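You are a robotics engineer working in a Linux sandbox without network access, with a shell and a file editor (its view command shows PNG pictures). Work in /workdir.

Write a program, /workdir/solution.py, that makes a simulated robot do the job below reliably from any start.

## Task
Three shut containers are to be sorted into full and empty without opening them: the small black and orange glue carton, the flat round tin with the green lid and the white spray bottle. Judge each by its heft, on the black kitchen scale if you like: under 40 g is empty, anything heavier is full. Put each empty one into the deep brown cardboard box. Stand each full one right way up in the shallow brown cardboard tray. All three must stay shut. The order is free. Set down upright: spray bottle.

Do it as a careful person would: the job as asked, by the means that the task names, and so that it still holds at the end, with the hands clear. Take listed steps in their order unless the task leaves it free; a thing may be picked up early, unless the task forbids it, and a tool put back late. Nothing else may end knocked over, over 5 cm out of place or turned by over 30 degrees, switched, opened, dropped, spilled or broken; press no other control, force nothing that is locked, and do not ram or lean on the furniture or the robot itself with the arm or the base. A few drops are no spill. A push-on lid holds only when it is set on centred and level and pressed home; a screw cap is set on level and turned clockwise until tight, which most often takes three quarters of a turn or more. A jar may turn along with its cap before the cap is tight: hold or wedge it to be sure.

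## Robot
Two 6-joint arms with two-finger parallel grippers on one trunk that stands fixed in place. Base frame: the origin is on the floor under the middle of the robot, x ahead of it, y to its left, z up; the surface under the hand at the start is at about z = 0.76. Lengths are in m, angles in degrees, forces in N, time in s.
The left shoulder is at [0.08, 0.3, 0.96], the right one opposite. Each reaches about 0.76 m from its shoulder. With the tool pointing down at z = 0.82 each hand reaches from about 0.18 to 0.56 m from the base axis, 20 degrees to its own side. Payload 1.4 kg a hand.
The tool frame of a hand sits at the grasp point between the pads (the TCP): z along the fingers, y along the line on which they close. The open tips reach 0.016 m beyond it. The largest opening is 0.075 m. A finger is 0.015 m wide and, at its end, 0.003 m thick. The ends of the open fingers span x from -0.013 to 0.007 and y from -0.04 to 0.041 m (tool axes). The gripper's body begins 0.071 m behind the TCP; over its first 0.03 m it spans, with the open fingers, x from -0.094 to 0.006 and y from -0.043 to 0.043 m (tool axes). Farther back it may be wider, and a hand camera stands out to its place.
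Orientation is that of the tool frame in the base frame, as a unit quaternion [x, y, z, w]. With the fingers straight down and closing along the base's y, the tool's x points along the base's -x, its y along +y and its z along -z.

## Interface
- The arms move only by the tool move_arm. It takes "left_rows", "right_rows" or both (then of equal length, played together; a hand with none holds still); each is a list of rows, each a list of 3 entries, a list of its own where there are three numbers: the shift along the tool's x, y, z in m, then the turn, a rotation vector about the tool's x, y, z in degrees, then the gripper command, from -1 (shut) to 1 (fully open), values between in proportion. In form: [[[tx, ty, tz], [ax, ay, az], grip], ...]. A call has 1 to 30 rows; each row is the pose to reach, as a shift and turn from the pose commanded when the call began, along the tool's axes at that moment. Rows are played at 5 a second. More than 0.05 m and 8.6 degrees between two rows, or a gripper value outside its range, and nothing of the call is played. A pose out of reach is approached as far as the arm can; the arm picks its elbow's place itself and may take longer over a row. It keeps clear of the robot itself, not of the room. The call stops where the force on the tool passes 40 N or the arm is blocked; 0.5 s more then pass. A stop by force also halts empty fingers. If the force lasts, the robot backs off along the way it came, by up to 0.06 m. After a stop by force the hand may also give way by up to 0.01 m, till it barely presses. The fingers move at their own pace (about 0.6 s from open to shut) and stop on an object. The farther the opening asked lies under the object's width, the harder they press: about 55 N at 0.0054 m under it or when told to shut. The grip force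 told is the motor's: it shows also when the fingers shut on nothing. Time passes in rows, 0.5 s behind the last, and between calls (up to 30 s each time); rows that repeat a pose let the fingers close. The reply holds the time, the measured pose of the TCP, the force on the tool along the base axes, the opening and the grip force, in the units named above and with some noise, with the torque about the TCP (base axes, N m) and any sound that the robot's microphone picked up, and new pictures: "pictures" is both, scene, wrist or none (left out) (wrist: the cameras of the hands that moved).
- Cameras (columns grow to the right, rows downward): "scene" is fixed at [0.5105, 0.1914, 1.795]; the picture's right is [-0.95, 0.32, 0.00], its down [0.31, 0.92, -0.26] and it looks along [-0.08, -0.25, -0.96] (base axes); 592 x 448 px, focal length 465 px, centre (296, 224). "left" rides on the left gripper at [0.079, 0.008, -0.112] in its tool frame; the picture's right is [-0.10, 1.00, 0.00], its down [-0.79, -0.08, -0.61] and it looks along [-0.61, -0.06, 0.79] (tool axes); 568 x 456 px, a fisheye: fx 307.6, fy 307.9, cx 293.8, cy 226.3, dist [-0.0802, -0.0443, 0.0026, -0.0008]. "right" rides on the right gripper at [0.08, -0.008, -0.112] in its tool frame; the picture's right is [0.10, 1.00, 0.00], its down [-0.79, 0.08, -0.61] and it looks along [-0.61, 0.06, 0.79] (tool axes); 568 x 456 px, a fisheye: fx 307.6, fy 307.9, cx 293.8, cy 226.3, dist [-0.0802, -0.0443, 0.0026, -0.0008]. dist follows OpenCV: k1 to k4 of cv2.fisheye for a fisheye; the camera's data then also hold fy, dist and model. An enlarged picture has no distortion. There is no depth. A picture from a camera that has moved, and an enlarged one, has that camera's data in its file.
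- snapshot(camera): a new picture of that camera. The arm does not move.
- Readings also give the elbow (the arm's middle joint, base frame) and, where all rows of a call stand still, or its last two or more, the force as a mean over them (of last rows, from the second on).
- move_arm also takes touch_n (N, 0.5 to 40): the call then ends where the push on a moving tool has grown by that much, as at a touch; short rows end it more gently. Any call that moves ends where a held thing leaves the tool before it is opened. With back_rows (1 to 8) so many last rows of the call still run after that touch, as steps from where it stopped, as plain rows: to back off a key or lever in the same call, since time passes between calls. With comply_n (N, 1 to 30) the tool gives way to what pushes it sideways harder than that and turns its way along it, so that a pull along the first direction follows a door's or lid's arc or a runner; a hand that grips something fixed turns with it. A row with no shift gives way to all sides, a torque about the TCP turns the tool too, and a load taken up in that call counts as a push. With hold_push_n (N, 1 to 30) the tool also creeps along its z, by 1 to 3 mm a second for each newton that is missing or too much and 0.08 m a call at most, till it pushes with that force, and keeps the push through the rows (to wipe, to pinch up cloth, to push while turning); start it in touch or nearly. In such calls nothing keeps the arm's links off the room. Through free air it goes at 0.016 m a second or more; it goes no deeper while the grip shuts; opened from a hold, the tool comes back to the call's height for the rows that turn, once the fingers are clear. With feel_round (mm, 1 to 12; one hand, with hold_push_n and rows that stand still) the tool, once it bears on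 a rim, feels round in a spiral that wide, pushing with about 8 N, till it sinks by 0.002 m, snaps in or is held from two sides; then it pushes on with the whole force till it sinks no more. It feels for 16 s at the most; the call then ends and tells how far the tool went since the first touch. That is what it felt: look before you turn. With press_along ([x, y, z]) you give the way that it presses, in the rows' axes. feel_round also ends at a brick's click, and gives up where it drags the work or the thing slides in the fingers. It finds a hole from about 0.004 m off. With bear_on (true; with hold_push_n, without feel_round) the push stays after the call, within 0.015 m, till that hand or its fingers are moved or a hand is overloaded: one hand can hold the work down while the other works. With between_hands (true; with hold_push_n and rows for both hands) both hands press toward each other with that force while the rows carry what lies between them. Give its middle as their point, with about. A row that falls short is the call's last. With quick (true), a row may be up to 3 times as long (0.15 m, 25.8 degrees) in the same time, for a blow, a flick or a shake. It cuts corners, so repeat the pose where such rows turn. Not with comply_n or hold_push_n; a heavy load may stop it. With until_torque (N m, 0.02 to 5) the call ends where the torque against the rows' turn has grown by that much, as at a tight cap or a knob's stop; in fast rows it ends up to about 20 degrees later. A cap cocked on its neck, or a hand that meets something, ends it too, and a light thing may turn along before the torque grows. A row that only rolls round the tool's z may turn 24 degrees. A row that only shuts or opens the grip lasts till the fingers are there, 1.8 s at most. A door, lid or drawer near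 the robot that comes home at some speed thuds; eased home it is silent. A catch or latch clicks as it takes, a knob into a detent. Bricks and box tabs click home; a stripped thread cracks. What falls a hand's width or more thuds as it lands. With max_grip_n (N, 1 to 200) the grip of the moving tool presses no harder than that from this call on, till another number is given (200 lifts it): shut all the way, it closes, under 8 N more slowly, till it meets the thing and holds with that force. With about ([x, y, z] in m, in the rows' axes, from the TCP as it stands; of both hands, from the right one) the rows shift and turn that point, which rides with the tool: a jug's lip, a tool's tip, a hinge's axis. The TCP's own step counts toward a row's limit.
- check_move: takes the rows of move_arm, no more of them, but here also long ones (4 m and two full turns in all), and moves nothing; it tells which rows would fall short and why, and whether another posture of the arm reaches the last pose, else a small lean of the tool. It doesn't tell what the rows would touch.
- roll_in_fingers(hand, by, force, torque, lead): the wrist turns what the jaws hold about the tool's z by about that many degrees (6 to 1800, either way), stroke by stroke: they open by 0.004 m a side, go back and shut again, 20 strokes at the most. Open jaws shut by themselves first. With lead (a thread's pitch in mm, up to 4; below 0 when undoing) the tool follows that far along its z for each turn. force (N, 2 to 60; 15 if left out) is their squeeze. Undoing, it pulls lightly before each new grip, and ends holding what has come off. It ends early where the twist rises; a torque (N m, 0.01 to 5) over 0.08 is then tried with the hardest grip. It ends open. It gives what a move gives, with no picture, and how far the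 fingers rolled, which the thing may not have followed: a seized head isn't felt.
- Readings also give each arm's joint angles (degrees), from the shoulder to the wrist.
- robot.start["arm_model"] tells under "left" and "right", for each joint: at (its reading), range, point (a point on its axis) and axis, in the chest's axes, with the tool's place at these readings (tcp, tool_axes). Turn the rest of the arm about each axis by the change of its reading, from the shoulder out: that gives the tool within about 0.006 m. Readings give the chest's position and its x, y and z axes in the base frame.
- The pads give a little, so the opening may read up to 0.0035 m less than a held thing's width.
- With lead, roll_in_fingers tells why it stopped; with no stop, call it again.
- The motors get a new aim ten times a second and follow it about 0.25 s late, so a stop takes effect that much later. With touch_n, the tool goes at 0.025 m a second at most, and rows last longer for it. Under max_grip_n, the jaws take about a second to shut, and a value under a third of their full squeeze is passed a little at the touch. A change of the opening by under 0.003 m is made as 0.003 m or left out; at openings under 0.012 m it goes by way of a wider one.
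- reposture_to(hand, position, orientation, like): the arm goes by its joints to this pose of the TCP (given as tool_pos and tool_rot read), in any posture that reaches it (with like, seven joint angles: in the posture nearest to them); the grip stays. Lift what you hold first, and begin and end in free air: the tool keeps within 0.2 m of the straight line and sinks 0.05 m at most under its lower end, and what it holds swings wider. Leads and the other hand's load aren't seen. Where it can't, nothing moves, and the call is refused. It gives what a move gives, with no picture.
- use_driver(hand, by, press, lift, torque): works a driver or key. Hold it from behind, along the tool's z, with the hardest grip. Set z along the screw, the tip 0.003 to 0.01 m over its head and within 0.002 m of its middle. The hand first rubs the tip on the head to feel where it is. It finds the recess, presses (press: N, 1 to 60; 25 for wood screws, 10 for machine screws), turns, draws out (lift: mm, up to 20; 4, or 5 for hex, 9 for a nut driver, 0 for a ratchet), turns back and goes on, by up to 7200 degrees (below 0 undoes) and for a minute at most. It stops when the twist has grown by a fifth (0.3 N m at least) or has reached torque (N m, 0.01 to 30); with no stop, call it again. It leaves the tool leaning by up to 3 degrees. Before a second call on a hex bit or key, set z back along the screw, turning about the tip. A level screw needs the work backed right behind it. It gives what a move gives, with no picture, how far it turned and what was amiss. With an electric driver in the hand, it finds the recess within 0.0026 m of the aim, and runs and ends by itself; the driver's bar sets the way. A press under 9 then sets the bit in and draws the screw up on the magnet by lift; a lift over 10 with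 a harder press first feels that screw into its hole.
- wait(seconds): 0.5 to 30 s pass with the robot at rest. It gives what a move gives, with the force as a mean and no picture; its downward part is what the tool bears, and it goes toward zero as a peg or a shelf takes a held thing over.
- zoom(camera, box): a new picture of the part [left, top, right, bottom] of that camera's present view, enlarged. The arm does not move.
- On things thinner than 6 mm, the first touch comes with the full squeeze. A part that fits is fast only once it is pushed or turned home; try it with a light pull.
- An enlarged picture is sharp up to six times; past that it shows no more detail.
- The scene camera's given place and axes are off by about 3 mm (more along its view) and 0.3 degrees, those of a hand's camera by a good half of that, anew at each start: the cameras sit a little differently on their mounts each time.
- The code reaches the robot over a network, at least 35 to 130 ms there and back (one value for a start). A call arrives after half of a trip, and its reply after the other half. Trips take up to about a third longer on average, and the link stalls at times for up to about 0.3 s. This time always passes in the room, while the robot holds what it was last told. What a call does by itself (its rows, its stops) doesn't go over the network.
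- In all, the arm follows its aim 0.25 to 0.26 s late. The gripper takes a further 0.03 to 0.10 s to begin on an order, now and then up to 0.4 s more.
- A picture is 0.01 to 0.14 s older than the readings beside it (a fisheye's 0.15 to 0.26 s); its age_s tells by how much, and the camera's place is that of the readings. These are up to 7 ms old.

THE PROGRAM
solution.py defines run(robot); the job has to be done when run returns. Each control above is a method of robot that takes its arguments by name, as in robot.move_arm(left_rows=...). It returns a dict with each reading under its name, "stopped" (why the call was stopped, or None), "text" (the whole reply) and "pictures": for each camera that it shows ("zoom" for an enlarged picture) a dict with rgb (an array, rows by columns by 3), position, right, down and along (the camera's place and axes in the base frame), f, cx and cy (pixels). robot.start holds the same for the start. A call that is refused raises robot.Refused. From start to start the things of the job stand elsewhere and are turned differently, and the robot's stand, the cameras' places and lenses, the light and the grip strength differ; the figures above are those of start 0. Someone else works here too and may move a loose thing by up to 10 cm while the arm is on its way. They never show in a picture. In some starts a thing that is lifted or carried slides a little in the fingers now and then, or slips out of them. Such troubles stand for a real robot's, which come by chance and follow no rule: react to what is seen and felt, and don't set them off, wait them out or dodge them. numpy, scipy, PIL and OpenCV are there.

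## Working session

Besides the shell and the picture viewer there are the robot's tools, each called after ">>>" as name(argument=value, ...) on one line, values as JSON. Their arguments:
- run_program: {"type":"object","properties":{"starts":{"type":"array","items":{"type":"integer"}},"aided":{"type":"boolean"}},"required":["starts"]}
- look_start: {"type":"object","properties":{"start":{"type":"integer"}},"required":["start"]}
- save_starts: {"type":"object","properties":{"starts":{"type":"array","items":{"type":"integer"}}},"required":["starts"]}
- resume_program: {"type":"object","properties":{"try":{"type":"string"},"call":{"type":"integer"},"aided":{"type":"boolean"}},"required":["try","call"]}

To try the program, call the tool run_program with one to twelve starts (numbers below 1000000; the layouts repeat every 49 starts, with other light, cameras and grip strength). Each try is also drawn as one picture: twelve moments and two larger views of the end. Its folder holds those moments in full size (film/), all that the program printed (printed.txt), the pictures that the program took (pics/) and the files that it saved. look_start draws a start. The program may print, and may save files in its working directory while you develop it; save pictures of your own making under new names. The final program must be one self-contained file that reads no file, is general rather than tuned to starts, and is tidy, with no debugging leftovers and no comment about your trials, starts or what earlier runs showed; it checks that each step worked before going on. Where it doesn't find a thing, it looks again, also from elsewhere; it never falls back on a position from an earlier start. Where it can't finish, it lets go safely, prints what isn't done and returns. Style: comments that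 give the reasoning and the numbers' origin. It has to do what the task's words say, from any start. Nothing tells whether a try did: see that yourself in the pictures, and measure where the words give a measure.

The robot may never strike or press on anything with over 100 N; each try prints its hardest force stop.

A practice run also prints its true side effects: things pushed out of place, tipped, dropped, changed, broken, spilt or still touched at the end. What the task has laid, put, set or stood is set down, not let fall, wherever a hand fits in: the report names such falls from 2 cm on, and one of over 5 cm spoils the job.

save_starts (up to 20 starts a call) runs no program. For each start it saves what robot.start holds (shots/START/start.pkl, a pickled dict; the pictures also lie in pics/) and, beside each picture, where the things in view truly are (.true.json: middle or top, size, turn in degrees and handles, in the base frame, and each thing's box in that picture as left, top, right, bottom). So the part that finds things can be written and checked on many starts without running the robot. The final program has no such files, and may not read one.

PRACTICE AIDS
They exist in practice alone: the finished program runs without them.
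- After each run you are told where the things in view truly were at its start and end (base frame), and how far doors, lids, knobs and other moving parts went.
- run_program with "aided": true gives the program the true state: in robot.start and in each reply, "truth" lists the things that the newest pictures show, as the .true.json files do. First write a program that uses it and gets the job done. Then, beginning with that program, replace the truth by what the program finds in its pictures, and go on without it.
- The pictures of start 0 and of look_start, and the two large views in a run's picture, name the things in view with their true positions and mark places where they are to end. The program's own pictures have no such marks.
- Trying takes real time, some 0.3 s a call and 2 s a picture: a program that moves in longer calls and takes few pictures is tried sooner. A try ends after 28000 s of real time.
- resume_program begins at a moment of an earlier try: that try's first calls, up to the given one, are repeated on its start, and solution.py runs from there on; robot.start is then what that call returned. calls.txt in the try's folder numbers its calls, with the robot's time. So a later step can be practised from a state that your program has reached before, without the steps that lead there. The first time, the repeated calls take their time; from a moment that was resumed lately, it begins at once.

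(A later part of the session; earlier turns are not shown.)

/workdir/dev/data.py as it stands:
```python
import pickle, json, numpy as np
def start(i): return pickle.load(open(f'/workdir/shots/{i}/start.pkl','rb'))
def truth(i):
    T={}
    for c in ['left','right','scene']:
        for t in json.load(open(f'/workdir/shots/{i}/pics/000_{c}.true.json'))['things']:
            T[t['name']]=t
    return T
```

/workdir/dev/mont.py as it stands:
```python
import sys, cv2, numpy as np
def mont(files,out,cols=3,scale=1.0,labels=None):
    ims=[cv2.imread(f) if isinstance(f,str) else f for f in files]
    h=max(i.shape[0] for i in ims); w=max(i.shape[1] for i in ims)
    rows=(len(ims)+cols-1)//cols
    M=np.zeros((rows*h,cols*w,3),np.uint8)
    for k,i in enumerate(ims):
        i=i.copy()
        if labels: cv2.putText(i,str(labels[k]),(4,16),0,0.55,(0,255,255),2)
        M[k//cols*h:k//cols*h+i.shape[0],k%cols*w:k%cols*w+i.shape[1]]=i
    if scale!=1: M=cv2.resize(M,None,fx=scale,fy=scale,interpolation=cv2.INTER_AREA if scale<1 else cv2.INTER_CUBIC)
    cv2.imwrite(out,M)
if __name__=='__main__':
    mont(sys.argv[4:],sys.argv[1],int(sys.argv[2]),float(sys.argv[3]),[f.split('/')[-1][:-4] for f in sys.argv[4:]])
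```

View /workdir/dev/m.png

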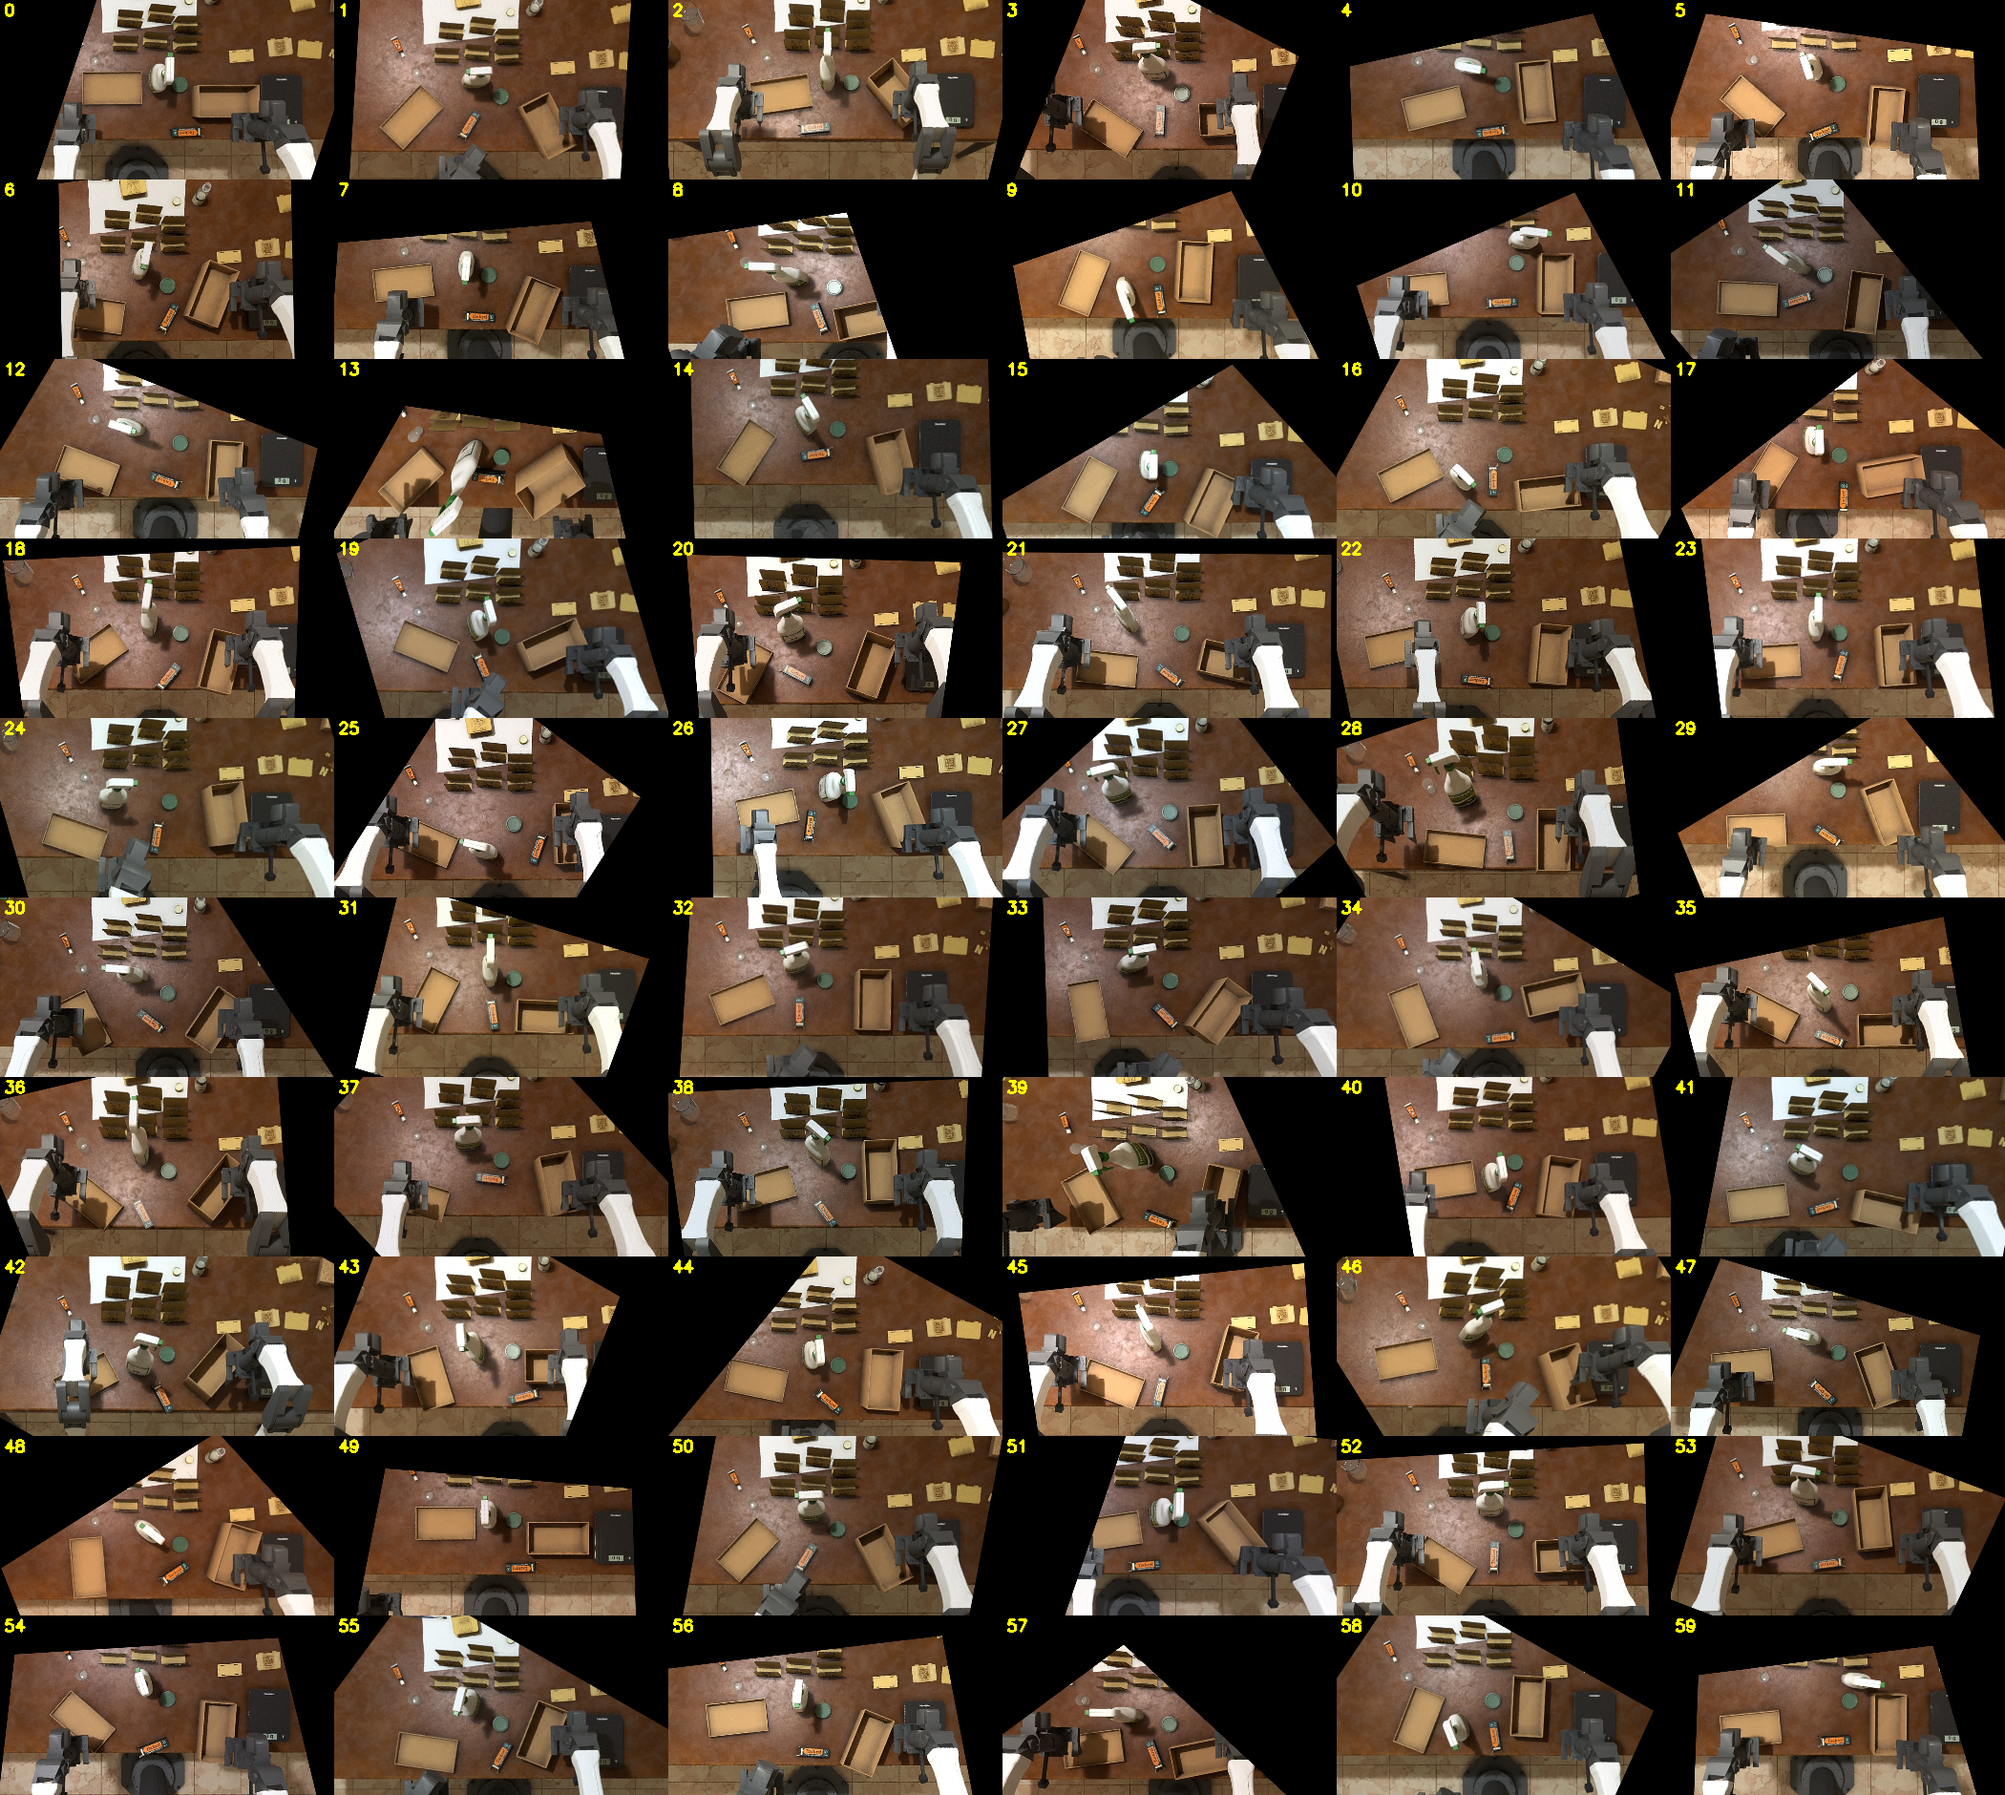

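```bash
cd /workdir; cat > dev/cam.py <<'E'
import numpy as np, cv2
from scipy.spatial.transform import Rotation as Rot
class Cam:
    def __init__(s,p):
        s.rgb=p.get('rgb'); s.t=np.array(p['position'],float)
        s.R=Rot.from_matrix(np.array([p['right'],p['down'],p['along']]).T).as_matrix()
        s.f=np.array([p['f'],p.get('fy',p['f'])]); s.c=np.array([p['cx'],p['cy']]); s.k=p.get('dist')
    def project(s,P):
        d=(np.asarray(P)-s.t)@s.R
        if s.k is None: return s.c+s.f*d[...,:2]/np.maximum(d[...,2:],1e-6)
        r=np.hypot(d[...,0],d[...,1])+1e-12; th=np.minimum(np.arctan2(r,d[...,2]),1.4); t2=th*th; k=s.k
        return s.c+s.f*d[...,:2]*(th*(1+t2*(k[0]+t2*(k[1]+t2*(k[2]+t2*k[3]))))/r)[...,None]
    def sample(s,P,img=None):
        uv=(s.project(P)-0.5).astype(np.float32)
        return cv2.remap(s.rgb if img is None else img,uv[...,0],uv[...,1],cv2.INTER_LINEAR)
def grid(x0,x1,y0,y1,res,z=0.76):
    X,Y=np.meshgrid(np.arange(x1,x0,-res),np.arange(y1,y0,-res),indexing='ij')
    return np.stack([X,Y,X*0+z],-1)
E
cat > dev/t1.py <<'E'
import sys; sys.path.insert(0,'dev')
from data import *; from cam import *; from mont import mont
ims=[]
def bp(x): 
    x=cv2.GaussianBlur(x,(0,0),1.5)-cv2.GaussianBlur(x,(0,0),8); return x
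for i in [1,4,49]:
    s=start(i); G=grid(0.25,0.85,-0.35,0.55,0.002)
    for c in ['scene','left']:
        o=Cam(s['pictures'][c]).sample(G)
        ims.append(o[:,:,::-1])
    for c in ['scene','left']:
        o=np.log(Cam(s['pictures'][c]).sample(G).astype(np.float32)+4)
        ims.append(cv2.cvtColor(np.clip(128+bp(o[...,0]-o[...,2])*1000,0,255).astype(np.uint8),cv2.COLOR_GRAY2BGR))
    for c in ['scene','left']:
        o=np.log(Cam(s['pictures'][c]).sample(G).astype(np.float32)+4)
        ims.append(cv2.cvtColor(np.clip(128+bp(o.mean(-1))*1000,0,255).astype(np.uint8),cv2.COLOR_GRAY2BGR))
mont([ims[k] for k in [0,2,4,1,3,5,6,8,10,7,9,11,12,14,16,13,15,17]],'dev/m.png',3,1)
E
python3 dev/t1.py
```

```text
(no output)
```

View /workdir/dev/m.png

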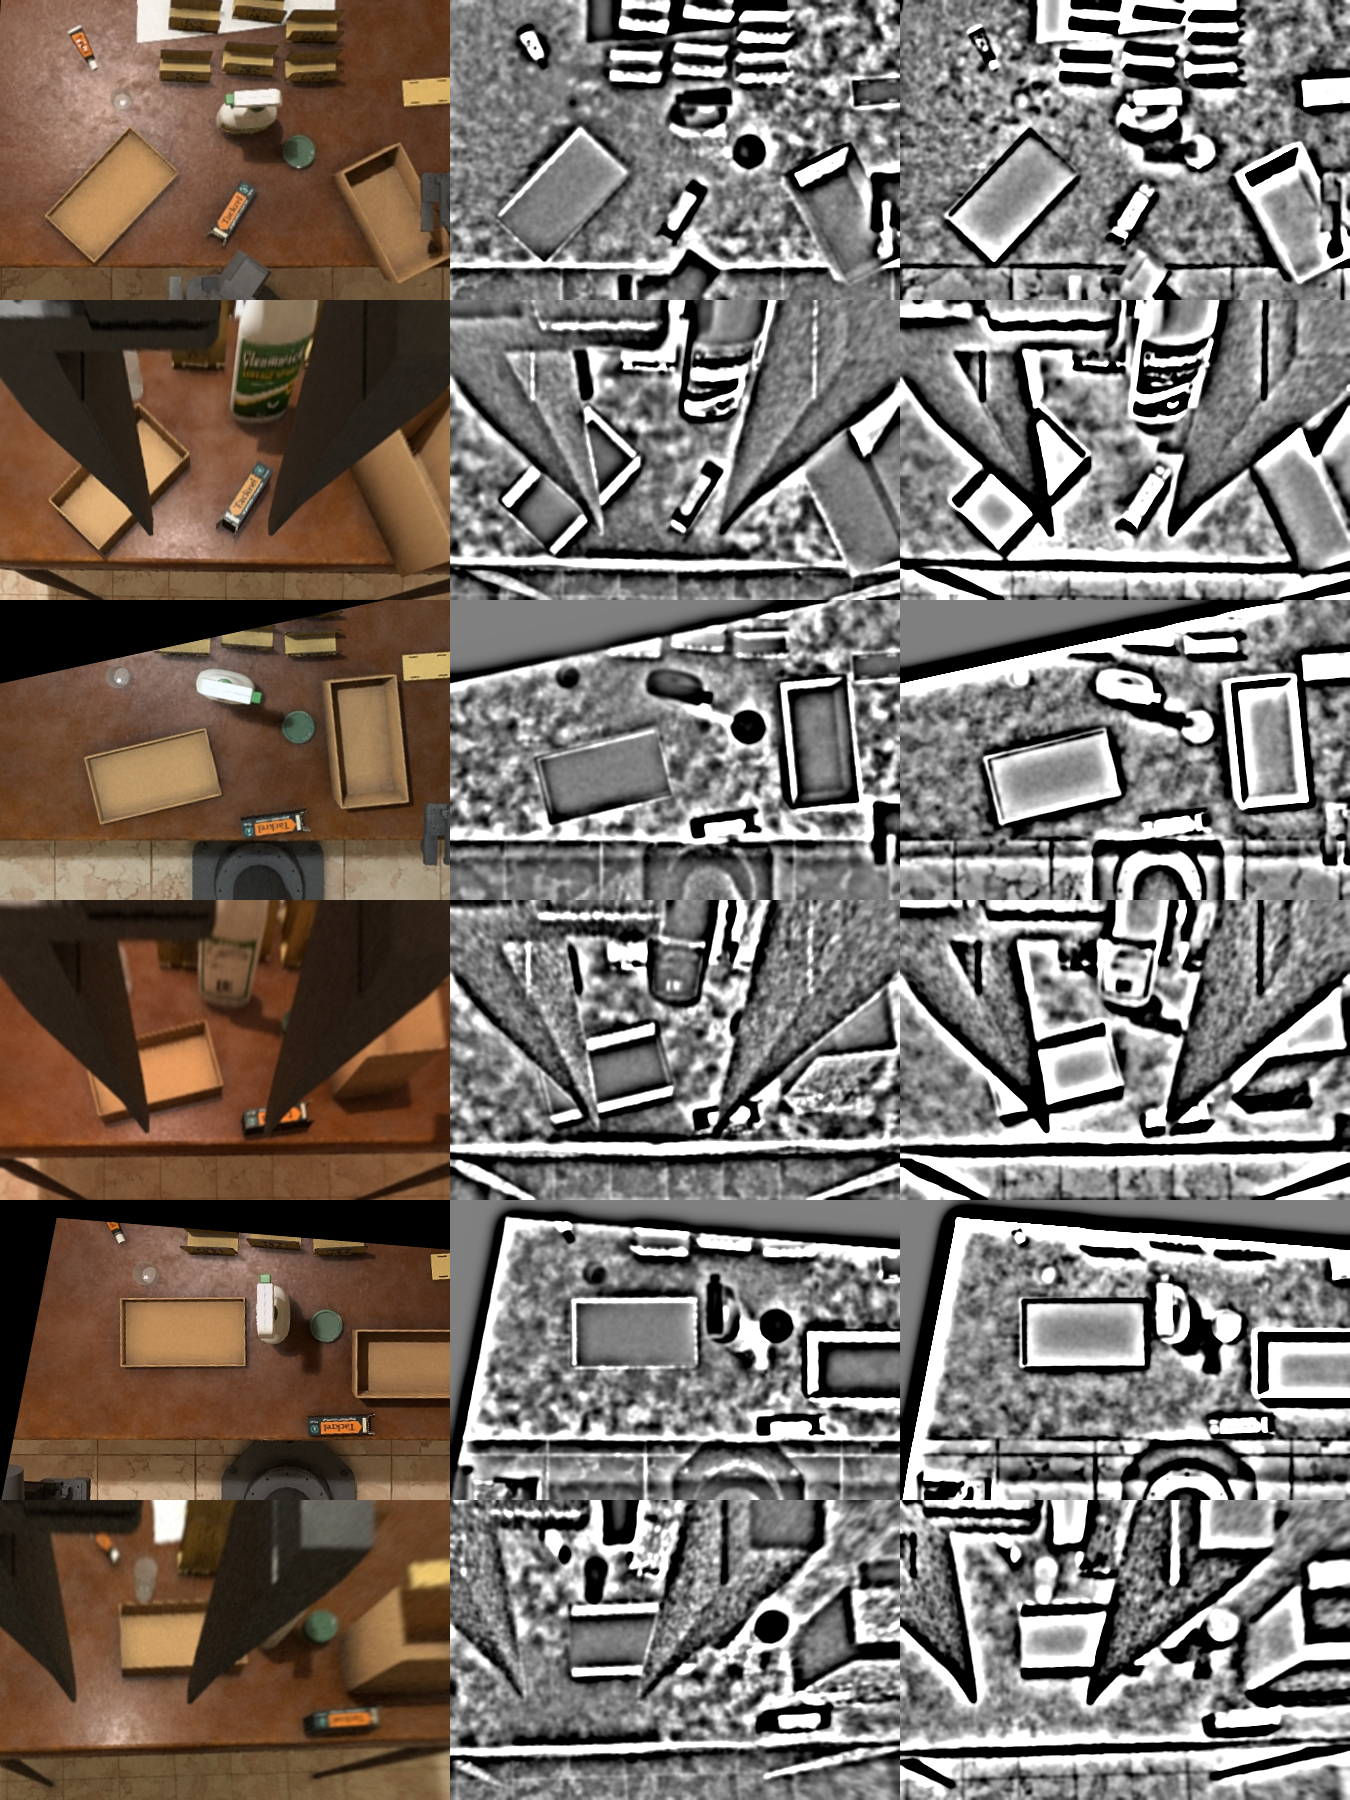

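```bash
cd /workdir; cat > dev/x_base.py <<'E'
import numpy as np, cv2, pickle
from scipy.spatial.transform import Rotation as Rot
np.set_printoptions(precision=4,suppress=True,linewidth=200)
def rz(a): c,s=np.cos(a),np.sin(a); return np.array([[c,-s,0],[s,c,0],[0,0,1.]])
def ry(a): c,s=np.cos(a),np.sin(a); return np.array([[c,0,s],[0,1,0],[-s,0,c]])
def rx(a): c,s=np.cos(a),np.sin(a); return np.array([[1,0,0],[0,c,-s],[0,s,c]])
D=np.radians
SIDE={'left':1,'right':-1}
L1=0.264; L2=np.hypot(0.245,0.06); A2=np.arctan2(0.06,0.245); L3=0.074; L4=0.1663; OFF=0.044
LO=D([-148,-88,2,-88,2,-118]); HI=D([173,118,175,88,178,118])
def fk(h,q):
    s=SIDE[h]; Rb=rz(-s*q[0]); sh=np.array([0.06,0.3*s,0.96])+Rb@[0.02,0,0]
    el=sh+Rb@ry(q[1])@[0,0,L1]; R3=Rb@ry(q[1]+q[2]-np.pi/2); j4=el+R3@[0.245,0,0.06]
    R4=R3@ry(q[3]); w=j4+R4@[L3,0,0]; R6=R4@rz(s*(q[4]-np.pi/2))@rx(-s*q[5])
    R=R6@np.array([[0,0,1],[0,1,0],[-1,0,0.]])
    return w+R@[OFF,0,L4],R
def ik(h,p,R):
    s=SIDE[h]; w=p-R@[OFF,0,L4]-[0.06,0.3*s,0.96]; az=np.arctan2(w[1],w[0])
    Rl=rz(-az)@R; z=Rl[:,2]; yaw=np.arcsin(np.clip(z[1],-1,1)); pit=np.arctan2(-z[2],z[0])
    M=(ry(pit)@rz(yaw)).T@Rl; roll=np.arctan2(M[2,1],M[1,1])
    r=np.hypot(w[0],w[1])-0.02-L3*np.cos(pit); zz=w[2]+L3*np.sin(pit); d=np.hypot(r,zz)
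    c=(d*d-L1*L1-L2*L2)/(2*L1*L2)
    if abs(c)>1: return None
    b=np.arccos(c); q2=np.arctan2(r,zz)-np.arctan2(L2*np.sin(b),L1+L2*np.cos(b)); q3=b+A2
    q=np.array([-s*az,q2,q3,pit-(q2+q3-np.pi/2),np.pi/2+s*yaw,-s*roll])
    return q if np.all(q>LO) and np.all(q<HI) else None
def orient(az,tilt,roll=0):
    return rz(D(az))@ry(D(180-tilt))@rz(D(roll))
class Bot:
    def __init__(s,robot):
        s.r=robot; s.last=robot.start; s.cmd={h:s.pose(h) for h in SIDE}; s.grip={h:1 for h in SIDE}; s.log=[]
    def pose(s,h): return np.array(s.last[h+'_tool_pos']),Rot.from_quat(s.last[h+'_tool_rot']).as_matrix()
    def q(s,h): return D(np.array(s.last[h+'_joint angles'])[[0,1,3,4,5,6]])
    def play(s,h,poses,**kw):
        for i in range(0,len(poses),30):
            p0,R0=s.cmd[h]; ch=poses[i:i+30]
            rows=[[list(map(float,R0.T@(p-p0))),list(map(float,Rot.from_matrix(R0.T@R).as_rotvec(degrees=True))),float(s.grip[h])] for p,R in ch]
            s.last=s.r.move_arm(**{h+'_rows':rows},**kw); s.cmd[h]=ch[-1]
            if s.last['stopped']: print('STOP',s.last['stopped'],s.last['text']); break
        return s.last
    def line(s,h,p,R=None,step=0.04,ang=7,hold=0,**kw):
        p0,R0=s.cmd[h]; R=R0 if R is None else R; p=np.array(p); rv=Rot.from_matrix(R0.T@R).as_rotvec()
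        n=int(max(1,np.ceil(np.linalg.norm(p-p0)/step),np.ceil(np.linalg.norm(rv)/D(ang))))
        return s.play(h,[(p0+(p-p0)*k/n,R0@Rot.from_rotvec(rv*k/n).as_matrix()) for k in range(1,n+1)]+[(p,R)]*hold,**kw)
    def joint(s,h,q,hold=0,**kw):
        q0=ik(h,*s.cmd[h]); q0=s.q(h) if q0 is None else q0
        for n in range(1,200):
            P=[s.cmd[h]]+[fk(h,q0+(q-q0)*k/n) for k in range(1,n+1)]
            if all(np.linalg.norm(a[0]-b[0])<0.045 and Rot.from_matrix(a[1].T@b[1]).magnitude()<D(8) for a,b in zip(P,P[1:])): break
        return s.play(h,P[1:]+[P[-1]]*hold,**kw)
    def err(s,h):
        p,R=s.pose(h); pc,Rc=s.cmd[h]
        return (p-pc)*1000,Rot.from_matrix(R@Rc.T).as_rotvec(degrees=True)
    def keep(s,tag,r):
        s.log.append((tag,{k:v for k,v in r.items()},{k:v for k,v in s.last.items() if k not in('pictures','truth')},dict(s.cmd))); return r
    def save(s): pickle.dump((s.r.start,s.log),open('log.pkl','wb'))
    def mosaic(s,n=3):
        for i in range(n):
            for j in range(n):
                s.keep('mosaic',s.r.zoom(camera='scene',box=[int(592*j/n),int(448*i/n),int(np.ceil(592*(j+1)/n)),int(np.ceil(448*(i+1)/n))]))
E
python3 -c "
import sys; sys.path.insert(0,'dev')
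from data import *; from kin import *; from x_base import *
rng=np.random.default_rng(0)
for h in ['left','right']:
    k=Kin(start(1)['arm_model'][h])
    for t in range(4):
        q=D([0,30,90,30,90,0])+rng.uniform(-.7,.7,6)
        p,R=k.fk(q); p2,R2=fk(h,q); print(p-p2,abs(R-R2).max(),ik(h,p2,R2)-q)
print(orient(0,0))
for z in [0.775,0.85,0.9,0.95,1.0,1.05]:
  for tilt in [0,15,30,45,60,75,90]:
    rs=[r for r in np.arange(0.1,0.85,0.005) if ik('left',np.array([0.06+r,0.3,z]),orient(0,tilt)) is not None]
    print(z,tilt,('%.3f %.3f'%(min(rs),max(rs)),len(rs)) if rs else None,end=' | ')
  print()
"

```

```text
[ 0.  0. -0.] 6.833200432085351e-05 [ 0.  0. -0.  0.  0. -0.]
[ 0.  0. -0.] 2.4854253586781283e-05 [ 0. -0.  0.  0.  0.  0.]
[ 0.  0. -0.] 5.343215205824703e-05 [-0.  0. -0.  0.  0.  0.]
[ 0.      0.0001 -0.    ] 5.47557031758128e-05 [-0.  0. -0.  0.  0.  0.]
[-0. -0. -0.] 6.617532254682423e-05 [ 0.  0.  0. -0.  0. -0.]
[ 0.0001 -0.0001  0.    ] 0.00010470859802630406 [ 0. -0.  0. -0.  0.  0.]
[-0. -0. -0.] 8.864695136012735e-05 [-0.  0. -0.  0.  0. -0.]
[ 0.     -0.0001 -0.    ] 0.00014743133862432645 [-0. -0.  0. -0.  0. -0.]
[[-1.  0.  0.]
 [ 0.  1.  0.]
 [-0.  0. -1.]]
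0.775 0 ('0.100 0.485', 78) | 0.775 15 ('0.105 0.550', 90) | 0.775 30 ('0.175 0.615', 89) | 0.775 45 ('0.245 0.670', 86) | 0.775 60 ('0.295 0.720', 86) | 0.775 75 ('0.445 0.750', 62) | 0.775 90 ('0.575 0.755', 37) | 
0.85 0 ('0.100 0.470', 75) | 0.85 15 ('0.100 0.535', 88) | 0.85 30 ('0.100 0.600', 101) | 0.85 45 ('0.135 0.665', 107) | 0.85 60 ('0.280 0.720', 89) | 0.85 75 ('0.340 0.755', 84) | 0.85 90 ('0.525 0.770', 50) | 
0.9 0 ('0.100 0.450', 71) | 0.9 15 ('0.100 0.520', 85) | 0.9 30 ('0.100 0.585', 98) | 0.9 45 ('0.115 0.655', 109) | 0.9 60 ('0.180 0.710', 107) | 0.9 75 ('0.315 0.755', 89) | 0.9 90 ('0.465 0.775', 63) | 
0.95 0 ('0.100 0.415', 64) | 0.95 15 ('0.100 0.500', 81) | 0.95 30 ('0.100 0.565', 94) | 0.95 45 ('0.100 0.635', 108) | 0.95 60 ('0.155 0.700', 110) | 0.95 75 ('0.215 0.745', 107) | 0.95 90 ('0.340 0.775', 88) | 
1.0 0 ('0.100 0.350', 51) | 1.0 15 ('0.100 0.465', 74) | 1.0 30 ('0.100 0.540', 89) | 1.0 45 ('0.100 0.615', 104) | 1.0 60 ('0.125 0.680', 112) | 1.0 75 ('0.190 0.735', 110) | 1.0 90 ('0.240 0.765', 101) | 
1.05 0 None | 1.05 15 ('0.120 0.410', 59) | 1.05 30 ('0.100 0.505', 82) | 1.05 45 ('0.100 0.585', 98) | 1.05 60 ('0.125 0.655', 107) | 1.05 75 ('0.150 0.715', 114) | 1.05 90 ('0.220 0.755', 108) | 
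```

```bash
cd /workdir; cat > dev/x1.py <<'E'
def run(robot):
    b=Bot(robot)
    for h,s in SIDE.items():
        p,R=b.cmd[h]
        if p[2]<0.95: b.line(h,p+[-0.03,0,0.07])
        b.joint(h,D([-55,-20,60,70,90,0]),hold=2); print(h,b.err(h),b.pose(h)[0])
    b.keep('scene',robot.snapshot(camera='scene'))
    b.mosaic(3)
    for h,s in SIDE.items():
        for (x,y,z,az,tilt,roll) in [(0.40,0.35,0.95,0,0,0),(0.40,0.35,0.95,0,0,45),(0.40,0.35,0.95,0,0,-45),(0.40,0.35,0.95,0,0,0),(0.45,0.35,0.95,0,25,0),(0.55,0.35,0.95,0,45,0),(0.55,0.35,0.98,0,70,0),(0.5,0.48,0.93,20,30,0),(0.48,0.48,0.86,20,15,0),(0.48,0.48,0.95,20,15,0),(0.45,0.25,0.95,-10,20,0),(0.33,0.1,0.95,-35,0,0),(0.38,0.1,0.92,-35,10,0),(0.40,0.35,0.95,0,0,0)]:
            q=ik(h,np.array([x,y*s,z]),orient(az*s,tilt,roll))
            if q is None: print('no ik',x,y,z); continue
            r=b.joint(h,q,hold=3,pictures='wrist'); b.keep(h,r); print(h,x,y,z,b.err(h),r[h+'_contact_force'],r.get(h+'_mean force'))
        b.joint(h,D([-55,-20,60,70,90,0]),hold=2)
    b.save()
E
cat dev/x_base.py dev/x1.py > solution.py
```

```text
(no output)
```

>>> run_program(starts=[4,21,32], aided=true)

```text
start 4: the program ran to its end; ended at 83 s after 43 calls; force stops 0; side effects: none; picture: runs/007_start4/film.png
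truly, at the start (base frame, m): glue box middle [0.409, -0.004, 0.773], turned 97.0 degrees; packing box middle [0.581, -0.171, 0.802], turned 6.0 degrees; carton lid top [0.505, 0.235, 0.764], turned 104.0 degrees; spray bottle middle [0.682, 0.09, 0.895], turned 78.0 degrees; kitchen scale middle [0.53, -0.47, 0.769], turned -90.0 degrees; kitchen scale tare button middle [0.444, -0.525, 0.779], slid to -0.0 (shut 0.0, open 0.002); glue box flap middle [0.416, -0.054, 0.777], turned to 90.0 degrees (shut 90.0, open 0.0); tin lid middle [0.6, -0.05, 0.774], turned 90.0 degrees; slotted base middle [0.72, -0.31, 0.763], turned 94.0 degrees; box lid middle [0.505, 0.235, 0.772], turned 104.0 degrees; engraved panel middle [0.758, -0.473, 0.761], turned 96.0 degrees; napkin holder middle [0.765, -0.075, 0.797], turned 93.0 degrees
truly, at the end (base frame, m): glue box middle [0.409, -0.004, 0.773], turned 97.0 degrees; packing box middle [0.581, -0.171, 0.802], turned 6.0 degrees; needle tin middle [0.6, -0.05, 0.768], turned 90.0 degrees; carton lid top [0.505, 0.235, 0.764], turned 104.0 degrees; spray bottle middle [0.682, 0.09, 0.895], turned 78.0 degrees
truly, parts that move: kitchen scale tare button slides from 0 (shut) to 2 (open) mm: -0 at the start, -0 to -0 on the way, -0 at the end; glue box flap turns from 90 (shut) to 0 (open) degrees: 90 at the start, 90 to 90 on the way, 90 at the end; spray bottle trigger turns from 0 (shut) to 20 (open) degrees: -0 at the start, -0 to -0 on the way, -0 at the end
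 array([-0.0517, -0.4788, -0.3707])) [-4.9, -2.1, -1.5] [-5.92, -2.86, -1.37]
left 0.48 0.48 0.86 (array([ 2.7, -3.1,  3.5]), array([-0.0606, -0.6459, -0.1612])) [-4.2, -2.4, -0.2] [-5.49, -2.78, -0.84]
left 0.48 0.48 0.95 (array([ 1.4, -3.1, -8.1]), array([-0.6775,  0.8905, -0.2085])) [-0.6, -1.0, -0.9] [-1.1, -0.95, -2.11]
left 0.45 0.25 0.95 (array([ 1. , -0.4, -4. ]), array([-0.1459,  0.7098, -0.0571])) [3.9, -0.7, 0.3] [5.84, -0.71, 1.39]
left 0.33 0.1 0.95 (array([-2.4, -1.3,  1.3]), array([-0.3967, -0.1152, -0.3846])) [-3.3, 3.0, -1.7] [-4.33, 3.14, -1.71]
left 0.38 0.1 0.92 (array([-0.4, -1.2,  2.4]), array([-0.0722, -0.3226, -0.0401])) [0.9, -0.7, 1.1] [1.42, -1.04, 1.46]
left 0.4 0.35 0.95 (array([ 0.3, -0.9,  0. ]), array([ 0.4584, -0.2292,  0.1146])) [-1.9, 0.1, -0.8] [-2.77, -0.26, -1.38]
right 0.4 0.35 0.95 (array([ 1.5, -1.1,  4.9]), array([ 0.    , -1.0313, -0.3438])) [0.4, 0.0, 2.1] [1.43, -0.16, 1.76]
right 0.4 0.35 0.95 (array([ 0.8,  0.5, -2.3]), array([0.1134, 0.5732, 0.3332])) [3.0, -0.8, 0.5] [3.47, -0.37, 0.65]
right 0.4 0.35 0.95 (array([ 0.2, -1.7, -2.6]), array([ 0.2042,  0.7046, -0.5887])) [3.7, -0.8, 1.2] [3.84, -0.5, 0.75]
right 0.4 0.35 0.95 (array([0.2, 0.7, 1.2]), array([ 0.1146, -0.1146,  0.3438])) [-5.3, 0.2, -2.0] [-6.07, 0.88, -1.82]
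right 0.45 0.35 0.95 (array([-0.5, -0.1, -1.8]), array([-0.2981,  0.8745,  0.286 ])) [4.3, -0.4, 1.2] [4.4, -0.56, 1.43]
right 0.55 0.35 0.95 (array([-2.6, -1.7,  4.6]), array([-0.1678, -0.0282, -0.1935])) [-3.5, 0.1, 0.3] [-3.5, 0.19, 0.44]
right 0.55 0.35 0.98 (array([ 1. , -0.4, -4.5]), array([-0.2253,  0.7764,  0.122 ])) [3.5, -0.5, -0.2] [4.61, -0.77, -0.03]
right 0.5 0.48 0.93 (array([1.3, 1. , 3.5]), array([-0.0211, -0.7213,  0.4711])) [-3.5, 1.6, -0.7] [-4.19, 1.62, -0.63]
right 0.48 0.48 0.86 (array([1.5, 2.6, 3.9]), array([ 0.0226, -0.2933,  0.0268])) [-3.0, 1.8, 0.5] [-4.18, 2.46, -0.76]
right 0.48 0.48 0.95 (array([ 0.9,  2.7, -3. ]), array([0.3673, 0.3533, 0.0604])) [-2.6, 1.9, -1.8] [-3.3, 1.85, -2.22]
right 0.45 0.25 0.95 (array([ 0. ,  0.6, -3.5]), array([ 0.0715,  0.9495, -0.3063])) [3.8, -0.1, 0.9] [6.17, 0.65, 1.25]
right 0.33 0.1 0.95 (array([-1.2, -1.1,  1. ]), array([0.4717, 0.0286, 0.1662])) [-3.8, -2.5, -0.4] [-4.61, -3.42, -1.69]
right 0.38 0.1 0.92 (array([-1. ,  1.4,  5.2]), array([ 0.1906, -0.2853, -0.0592])) [0.4, 1.3, 1.0] [0.25, 0.32, 1.52]
right 0.4 0.35 0.95 (array([0.2, 1.6, 0.3]), array([ 0.1146, -0.4584, -0.4584])) [-3.2, -0.1, -0.5] [-3.47, 0.04, -1.43]

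start 21: the program ran to its end; ended at 83 s after 44 calls; force stops 0; side effects: none; picture: runs/007_start21/film.png
truly, at the start (base frame, m): glue box middle [0.376, -0.05, 0.773], turned 52.0 degrees; packing box middle [0.427, -0.287, 0.802], turned 77.0 degrees; needle tin middle [0.55, -0.1, 0.768], turned 90.0 degrees; carton lid top [0.407, 0.206, 0.764], turned 84.0 degrees; spray bottle middle [0.604, 0.124, 0.895], turned -142.0 degrees; box lid middle [0.407, 0.206, 0.772], turned 84.0 degrees; glue box flap middle [0.346, -0.091, 0.777], turned to 90.0 degrees (shut 90.0, open 0.0); kitchen scale middle [0.48, -0.52, 0.769], turned -90.0 degrees; tin lid middle [0.55, -0.1, 0.774], turned 90.0 degrees; mixing cup middle [0.65, 0.25, 0.781], turned 90.0 degrees; kitchen scale tare button middle [0.394, -0.575, 0.779], slid to -0.0 (shut 0.0, open 0.002); spray bottle trigger middle [0.633, 0.146, 0.985], turned to -0.0 degrees (shut 0.0, open 20.0); slotted base middle [0.67, -0.36, 0.763], turned 94.0 degrees; glue cap middle [0.72, 0.306, 0.771], turned -144.0 degrees; napkin holder middle [0.715, 0.125, 0.797], turned 88.0 degrees; napkin holder middle [0.715, -0.125, 0.797], turned 93.0 degrees
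truly, at the end (base frame, m): glue box middle [0.376, -0.05, 0.773], turned 52.0 degrees; packing box middle [0.427, -0.287, 0.802], turned 77.0 degrees; needle tin middle [0.55, -0.1, 0.768], turned 90.0 degrees; carton lid top [0.407, 0.206, 0.764], turned 84.0 degrees; spray bottle middle [0.604, 0.124, 0.895], turned -142.0 degrees
truly, parts that move: glue box flap turns from 90 (shut) to 0 (open) degrees: 90 at the start, 90 to 90 on the way, 90 at the end; kitchen scale tare button slides from 0 (shut) to 2 (open) mm: -0 at the start, -0 to -0 on the way, -0 at the end; spray bottle trigger turns from 0 (shut) to 20 (open) degrees: -0 at the start, -0 to -0 on the way, -0 at the end
y([ 0.1662, -0.4404, -0.3123])) [-3.3, -1.7, -2.2] [-4.47, -2.04, -1.37]
left 0.48 0.48 0.86 (array([ 0. , -0.7,  3. ]), array([-0.0226, -0.2933, -0.0268])) [-5.3, -2.4, -1.5] [-6.42, -3.55, -1.27]
left 0.48 0.48 0.95 (array([-0.2, -0.6, -3.8]), array([-0.2554,  0.3731, -0.0457])) [-2.8, -1.9, -1.5] [-2.63, -1.73, -2.11]
left 0.45 0.25 0.95 (array([ 0.9, -1. , -3.6]), array([-0.1856,  0.7134,  0.1678])) [4.1, -0.4, 1.4] [5.23, -0.82, 1.25]
left 0.33 0.1 0.95 (array([0.2, 1.3, 0.1]), array([-0.2876, -0.1497, -0.1662])) [-3.1, 3.7, -1.9] [-5.3, 3.88, -2.28]
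left 0.38 0.1 0.92 (array([ 2.2, -1.1,  3.6]), array([-0.1408, -0.5401, -0.0341])) [-0.3, -0.3, 1.7] [-0.36, -0.25, 1.39]
left 0.4 0.35 0.95 (array([ 0. , -0.2, -0.4]), array([ 0.2292, -0.2292,  0.1146])) [-4.7, -0.5, -1.0] [-5.98, -0.31, -2.21]
right 0.4 0.35 0.95 (array([ 2. , -3.7,  3.6]), array([-0.2292, -1.1459, -0.3438])) [0.5, -0.7, 0.7] [0.21, -0.37, 1.38]
right 0.4 0.35 0.95 (array([ 0.9, -0.1, -2.2]), array([0.1134, 0.573 , 0.8441])) [3.6, -0.5, 0.6] [4.89, -0.68, 0.99]
right 0.4 0.35 0.95 (array([-0.1, -1.3, -3.2]), array([ 0.0983,  0.6605, -0.4827])) [4.3, -1.2, 0.6] [5.02, -1.07, 1.09]
right 0.4 0.35 0.95 (array([-0.4,  1.5,  1.6]), array([-0.1146, -0.2292,  0.4584])) [-4.7, 0.9, -1.2] [-6.63, 1.29, -2.34]
right 0.45 0.35 0.95 (array([ 0.1,  0.1, -3. ]), array([-0.4099,  0.7625,  0.2611])) [3.8, 0.2, 1.1] [3.76, 0.07, 1.03]
right 0.55 0.35 0.95 (array([-1. , -3.2,  3.6]), array([-0.4854, -0.0282, -0.3251])) [-3.0, 0.6, -0.2] [-3.82, -0.06, 0.2]
right 0.55 0.35 0.98 (array([ 2.1,  0.1, -4.1]), array([-0.2628,  0.9357,  0.3754])) [3.6, -0.1, -0.2] [5.51, 0.05, -0.39]
right 0.5 0.48 0.93 (array([1.1, 3.3, 1.6]), array([-0.0551, -0.5725,  0.703 ])) [-2.8, 3.0, -0.5] [-3.49, 1.95, -1.01]
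right 0.48 0.48 0.86 (array([1.7, 4. , 1.6]), array([-0.0068, -0.2882,  0.2507])) [-4.3, 2.3, 0.2] [-4.29, 2.2, -0.79]
right 0.48 0.48 0.95 (array([ 2. ,  4.1, -4.6]), array([0.3527, 0.356 , 0.1723])) [-0.7, 1.6, -2.0] [-1.89, 1.32, -2.21]
right 0.45 0.25 0.95 (array([ 2.5,  0.5, -1.3]), array([ 0.1758,  0.826 , -0.1661])) [4.4, -0.5, 2.1] [6.17, 0.78, 1.77]
right 0.33 0.1 0.95 (array([-0.8,  0.4, -0.2]), array([ 0.6498, -0.1556,  0.2754])) [-3.4, -2.3, -0.8] [-4.34, -3.22, -1.73]
right 0.38 0.1 0.92 (array([1.2, 2.3, 5. ]), array([ 0.1943, -0.6433, -0.1866])) [-1.1, -0.6, 2.1] [-0.73, 0.03, 1.2]
right 0.4 0.35 0.95 (array([1.2, 2.6, 0.9]), array([-0.2292, -0.3438,  0.1146])) [-4.2, 0.0, -1.6] [-5.8, 0.88, -2.05]

start 32: the program ran to its end; ended at 82 s after 43 calls; force stops 0; side effects: none; picture: runs/007_start32/film.png
truly, at the start (base frame, m): glue box middle [0.464, 0.106, 0.773], turned 0.0 degrees; packing box middle [0.513, -0.184, 0.802], turned -1.0 degrees; needle tin middle [0.6, 0.0, 0.768], turned 90.0 degrees; carton lid top [0.522, 0.344, 0.764], turned -69.0 degrees; spray bottle middle [0.662, 0.122, 0.895], turned -72.0 degrees; kitchen scale tare button middle [0.444, -0.475, 0.779], slid to -0.0 (shut 0.0, open 0.002); kitchen scale middle [0.53, -0.42, 0.769], turned -90.0 degrees; glue box flap middle [0.414, 0.106, 0.777], turned to 90.0 degrees (shut 90.0, open 0.0); slotted base middle [0.72, -0.26, 0.763], turned 94.0 degrees; tin lid middle [0.6, 0.0, 0.774], turned 90.0 degrees; engraved panel middle [0.758, -0.423, 0.761], turned 96.0 degrees; spray bottle trigger middle [0.651, 0.157, 0.985], turned to -0.0 degrees (shut 0.0, open 20.0); box lid middle [0.522, 0.344, 0.772], turned -69.0 degrees; plain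 panel middle [0.748, -0.547, 0.761], turned 85.0 degrees
truly, at the end (base frame, m): glue box middle [0.464, 0.106, 0.773], turned 0.0 degrees; packing box middle [0.513, -0.184, 0.802], turned -1.0 degrees; needle tin middle [0.6, 0.0, 0.768], turned 90.0 degrees; carton lid top [0.522, 0.344, 0.764], turned -69.0 degrees; spray bottle middle [0.662, 0.122, 0.895], turned -72.0 degrees
truly, parts that move: kitchen scale tare button slides from 0 (shut) to 2 (open) mm: -0 at the start, -0 to -0 on the way, -0 at the end; glue box flap turns from 90 (shut) to 0 (open) degrees: 90 at the start, 90 to 90 on the way, 90 at the end; spray bottle trigger turns from 0 (shut) to 20 (open) degrees: -0 at the start, -0 to -0 on the way, -0 at the end
[ 0.1641, -0.5533, -0.6737])) [-5.4, -1.6, -1.4] [-6.51, -2.61, -1.6]
left 0.48 0.48 0.86 (array([ 0.3, -1.5,  1.5]), array([ 0.0021, -0.5194,  0.0798])) [-4.0, -2.3, -1.2] [-4.91, -2.9, -0.84]
left 0.48 0.48 0.95 (array([-0.8, -2.5, -6.8]), array([-0.5877,  0.7761,  0.159 ])) [-1.1, -0.7, -1.7] [-1.05, -0.95, -2.51]
left 0.45 0.25 0.95 (array([-0.5, -0.8, -3. ]), array([-0.1755,  0.5991,  0.0571])) [3.4, -0.5, 1.3] [5.33, -0.37, 1.05]
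left 0.33 0.1 0.95 (array([-0.5,  1. ,  2.2]), array([-0.4715,  0.0285, -0.3846])) [-3.3, 2.6, -1.5] [-4.31, 3.09, -1.84]
left 0.38 0.1 0.92 (array([ 0.6, -0.6,  5.3]), array([-0.0415, -0.5716,  0.0843])) [0.6, -1.0, 1.2] [0.74, -0.89, 2.01]
left 0.4 0.35 0.95 (array([-0.4, -0.6,  0.3]), array([ 0.1146, -0.573 ,  0.2292])) [-2.4, 0.2, -1.8] [-3.69, -0.07, -1.11]
right 0.4 0.35 0.95 (array([-0.3,  0.9,  2.4]), array([ 0.2292, -0.3438, -0.3438])) [-2.5, -0.2, -0.5] [-1.92, 0.36, -0.07]
right 0.4 0.35 0.95 (array([ 1. ,  0. , -2.8]), array([0.0695, 0.4671, 0.4827])) [3.8, -1.0, 0.9] [6.79, -1.16, 1.59]
right 0.4 0.35 0.95 (array([ 0.3, -0.8, -2.8]), array([-0.0513,  0.7225, -0.4827])) [4.3, -1.0, -0.3] [5.39, -0.95, 0.99]
right 0.4 0.35 0.95 (array([-0.4,  0.7,  1.3]), array([-0.1146, -0.1146,  0.573 ])) [-1.0, 0.6, -0.5] [-4.09, 1.4, -1.09]
right 0.45 0.35 0.95 (array([ 1.1, -0.3, -1.4]), array([-0.5218,  0.7625,  0.2363])) [4.3, 0.0, 0.9] [5.15, -0.08, 1.48]
right 0.55 0.35 0.95 (array([-0.1, -3.4,  6.7]), array([-0.4417, -0.5394, -0.431 ])) [-0.9, -0.1, 1.8] [-1.62, -0.41, 1.38]
right 0.55 0.35 0.98 (array([ 1.9, -0.1, -4.3]), array([-0.4412,  0.7764, -0.169 ])) [4.8, 0.6, 0.6] [5.07, -0.03, -0.09]
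right 0.5 0.48 0.93 (array([0.2, 2. , 2. ]), array([ 0.1508, -0.3841,  0.504 ])) [-3.1, 1.9, -1.2] [-4.41, 2.42, -1.0]
right 0.48 0.48 0.86 (array([0.5, 2.6, 2.7]), array([ 0.2317, -0.3302,  0.1682])) [-4.4, 2.0, -0.2] [-5.64, 3.11, -0.73]
right 0.48 0.48 0.95 (array([ 0. ,  3.1, -5.9]), array([0.5458, 0.7982, 0.1963])) [-3.8, 1.9, -1.9] [-3.35, 1.86, -2.59]
right 0.45 0.25 0.95 (array([ 0.2,  0.2, -2.2]), array([0.1655, 0.4848, 0.0536])) [4.1, 0.6, 0.8] [5.92, 0.83, 1.48]
right 0.33 0.1 0.95 (array([-2.1,  0.6,  0.6]), array([0.4719, 0.0286, 0.0569])) [-2.9, -3.1, -1.9] [-4.45, -3.13, -1.82]
right 0.38 0.1 0.92 (array([-0.5,  0.7,  2.1]), array([ 0.0474, -0.2108, -0.0658])) [1.5, 1.8, 2.1] [2.01, 2.14, 1.48]
right 0.4 0.35 0.95 (array([-1.2,  0.4,  1. ]), array([-0.2292, -0.2292, -0.3438])) [-4.3, 1.5, -1.5] [-5.42, 0.39, -1.81]
```

```bash
cd /workdir; ls runs/007_start21 runs/007_start21/pics | head -30; python3 dev/mont.py dev/m.png 6 0.6 $(ls runs/007_start21/pics/*_{scene,left,right}.png | sort | tail -n +3 | head -30)
```

```text
runs/007_start21:
calls.txt
film
film.png
log.pkl
pics
printed.txt
solution.py

runs/007_start21/pics:
000_left.json
000_left.png
000_right.json
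000_right.png
000_scene.json
000_scene.png
006_scene.json
006_scene.png
007_zoom.json
007_zoom.png
008_zoom.json
008_zoom.png
009_zoom.json
009_zoom.png
010_zoom.json
010_zoom.png
011_zoom.json
011_zoom.png
012_zoom.json
012_zoom.png
```

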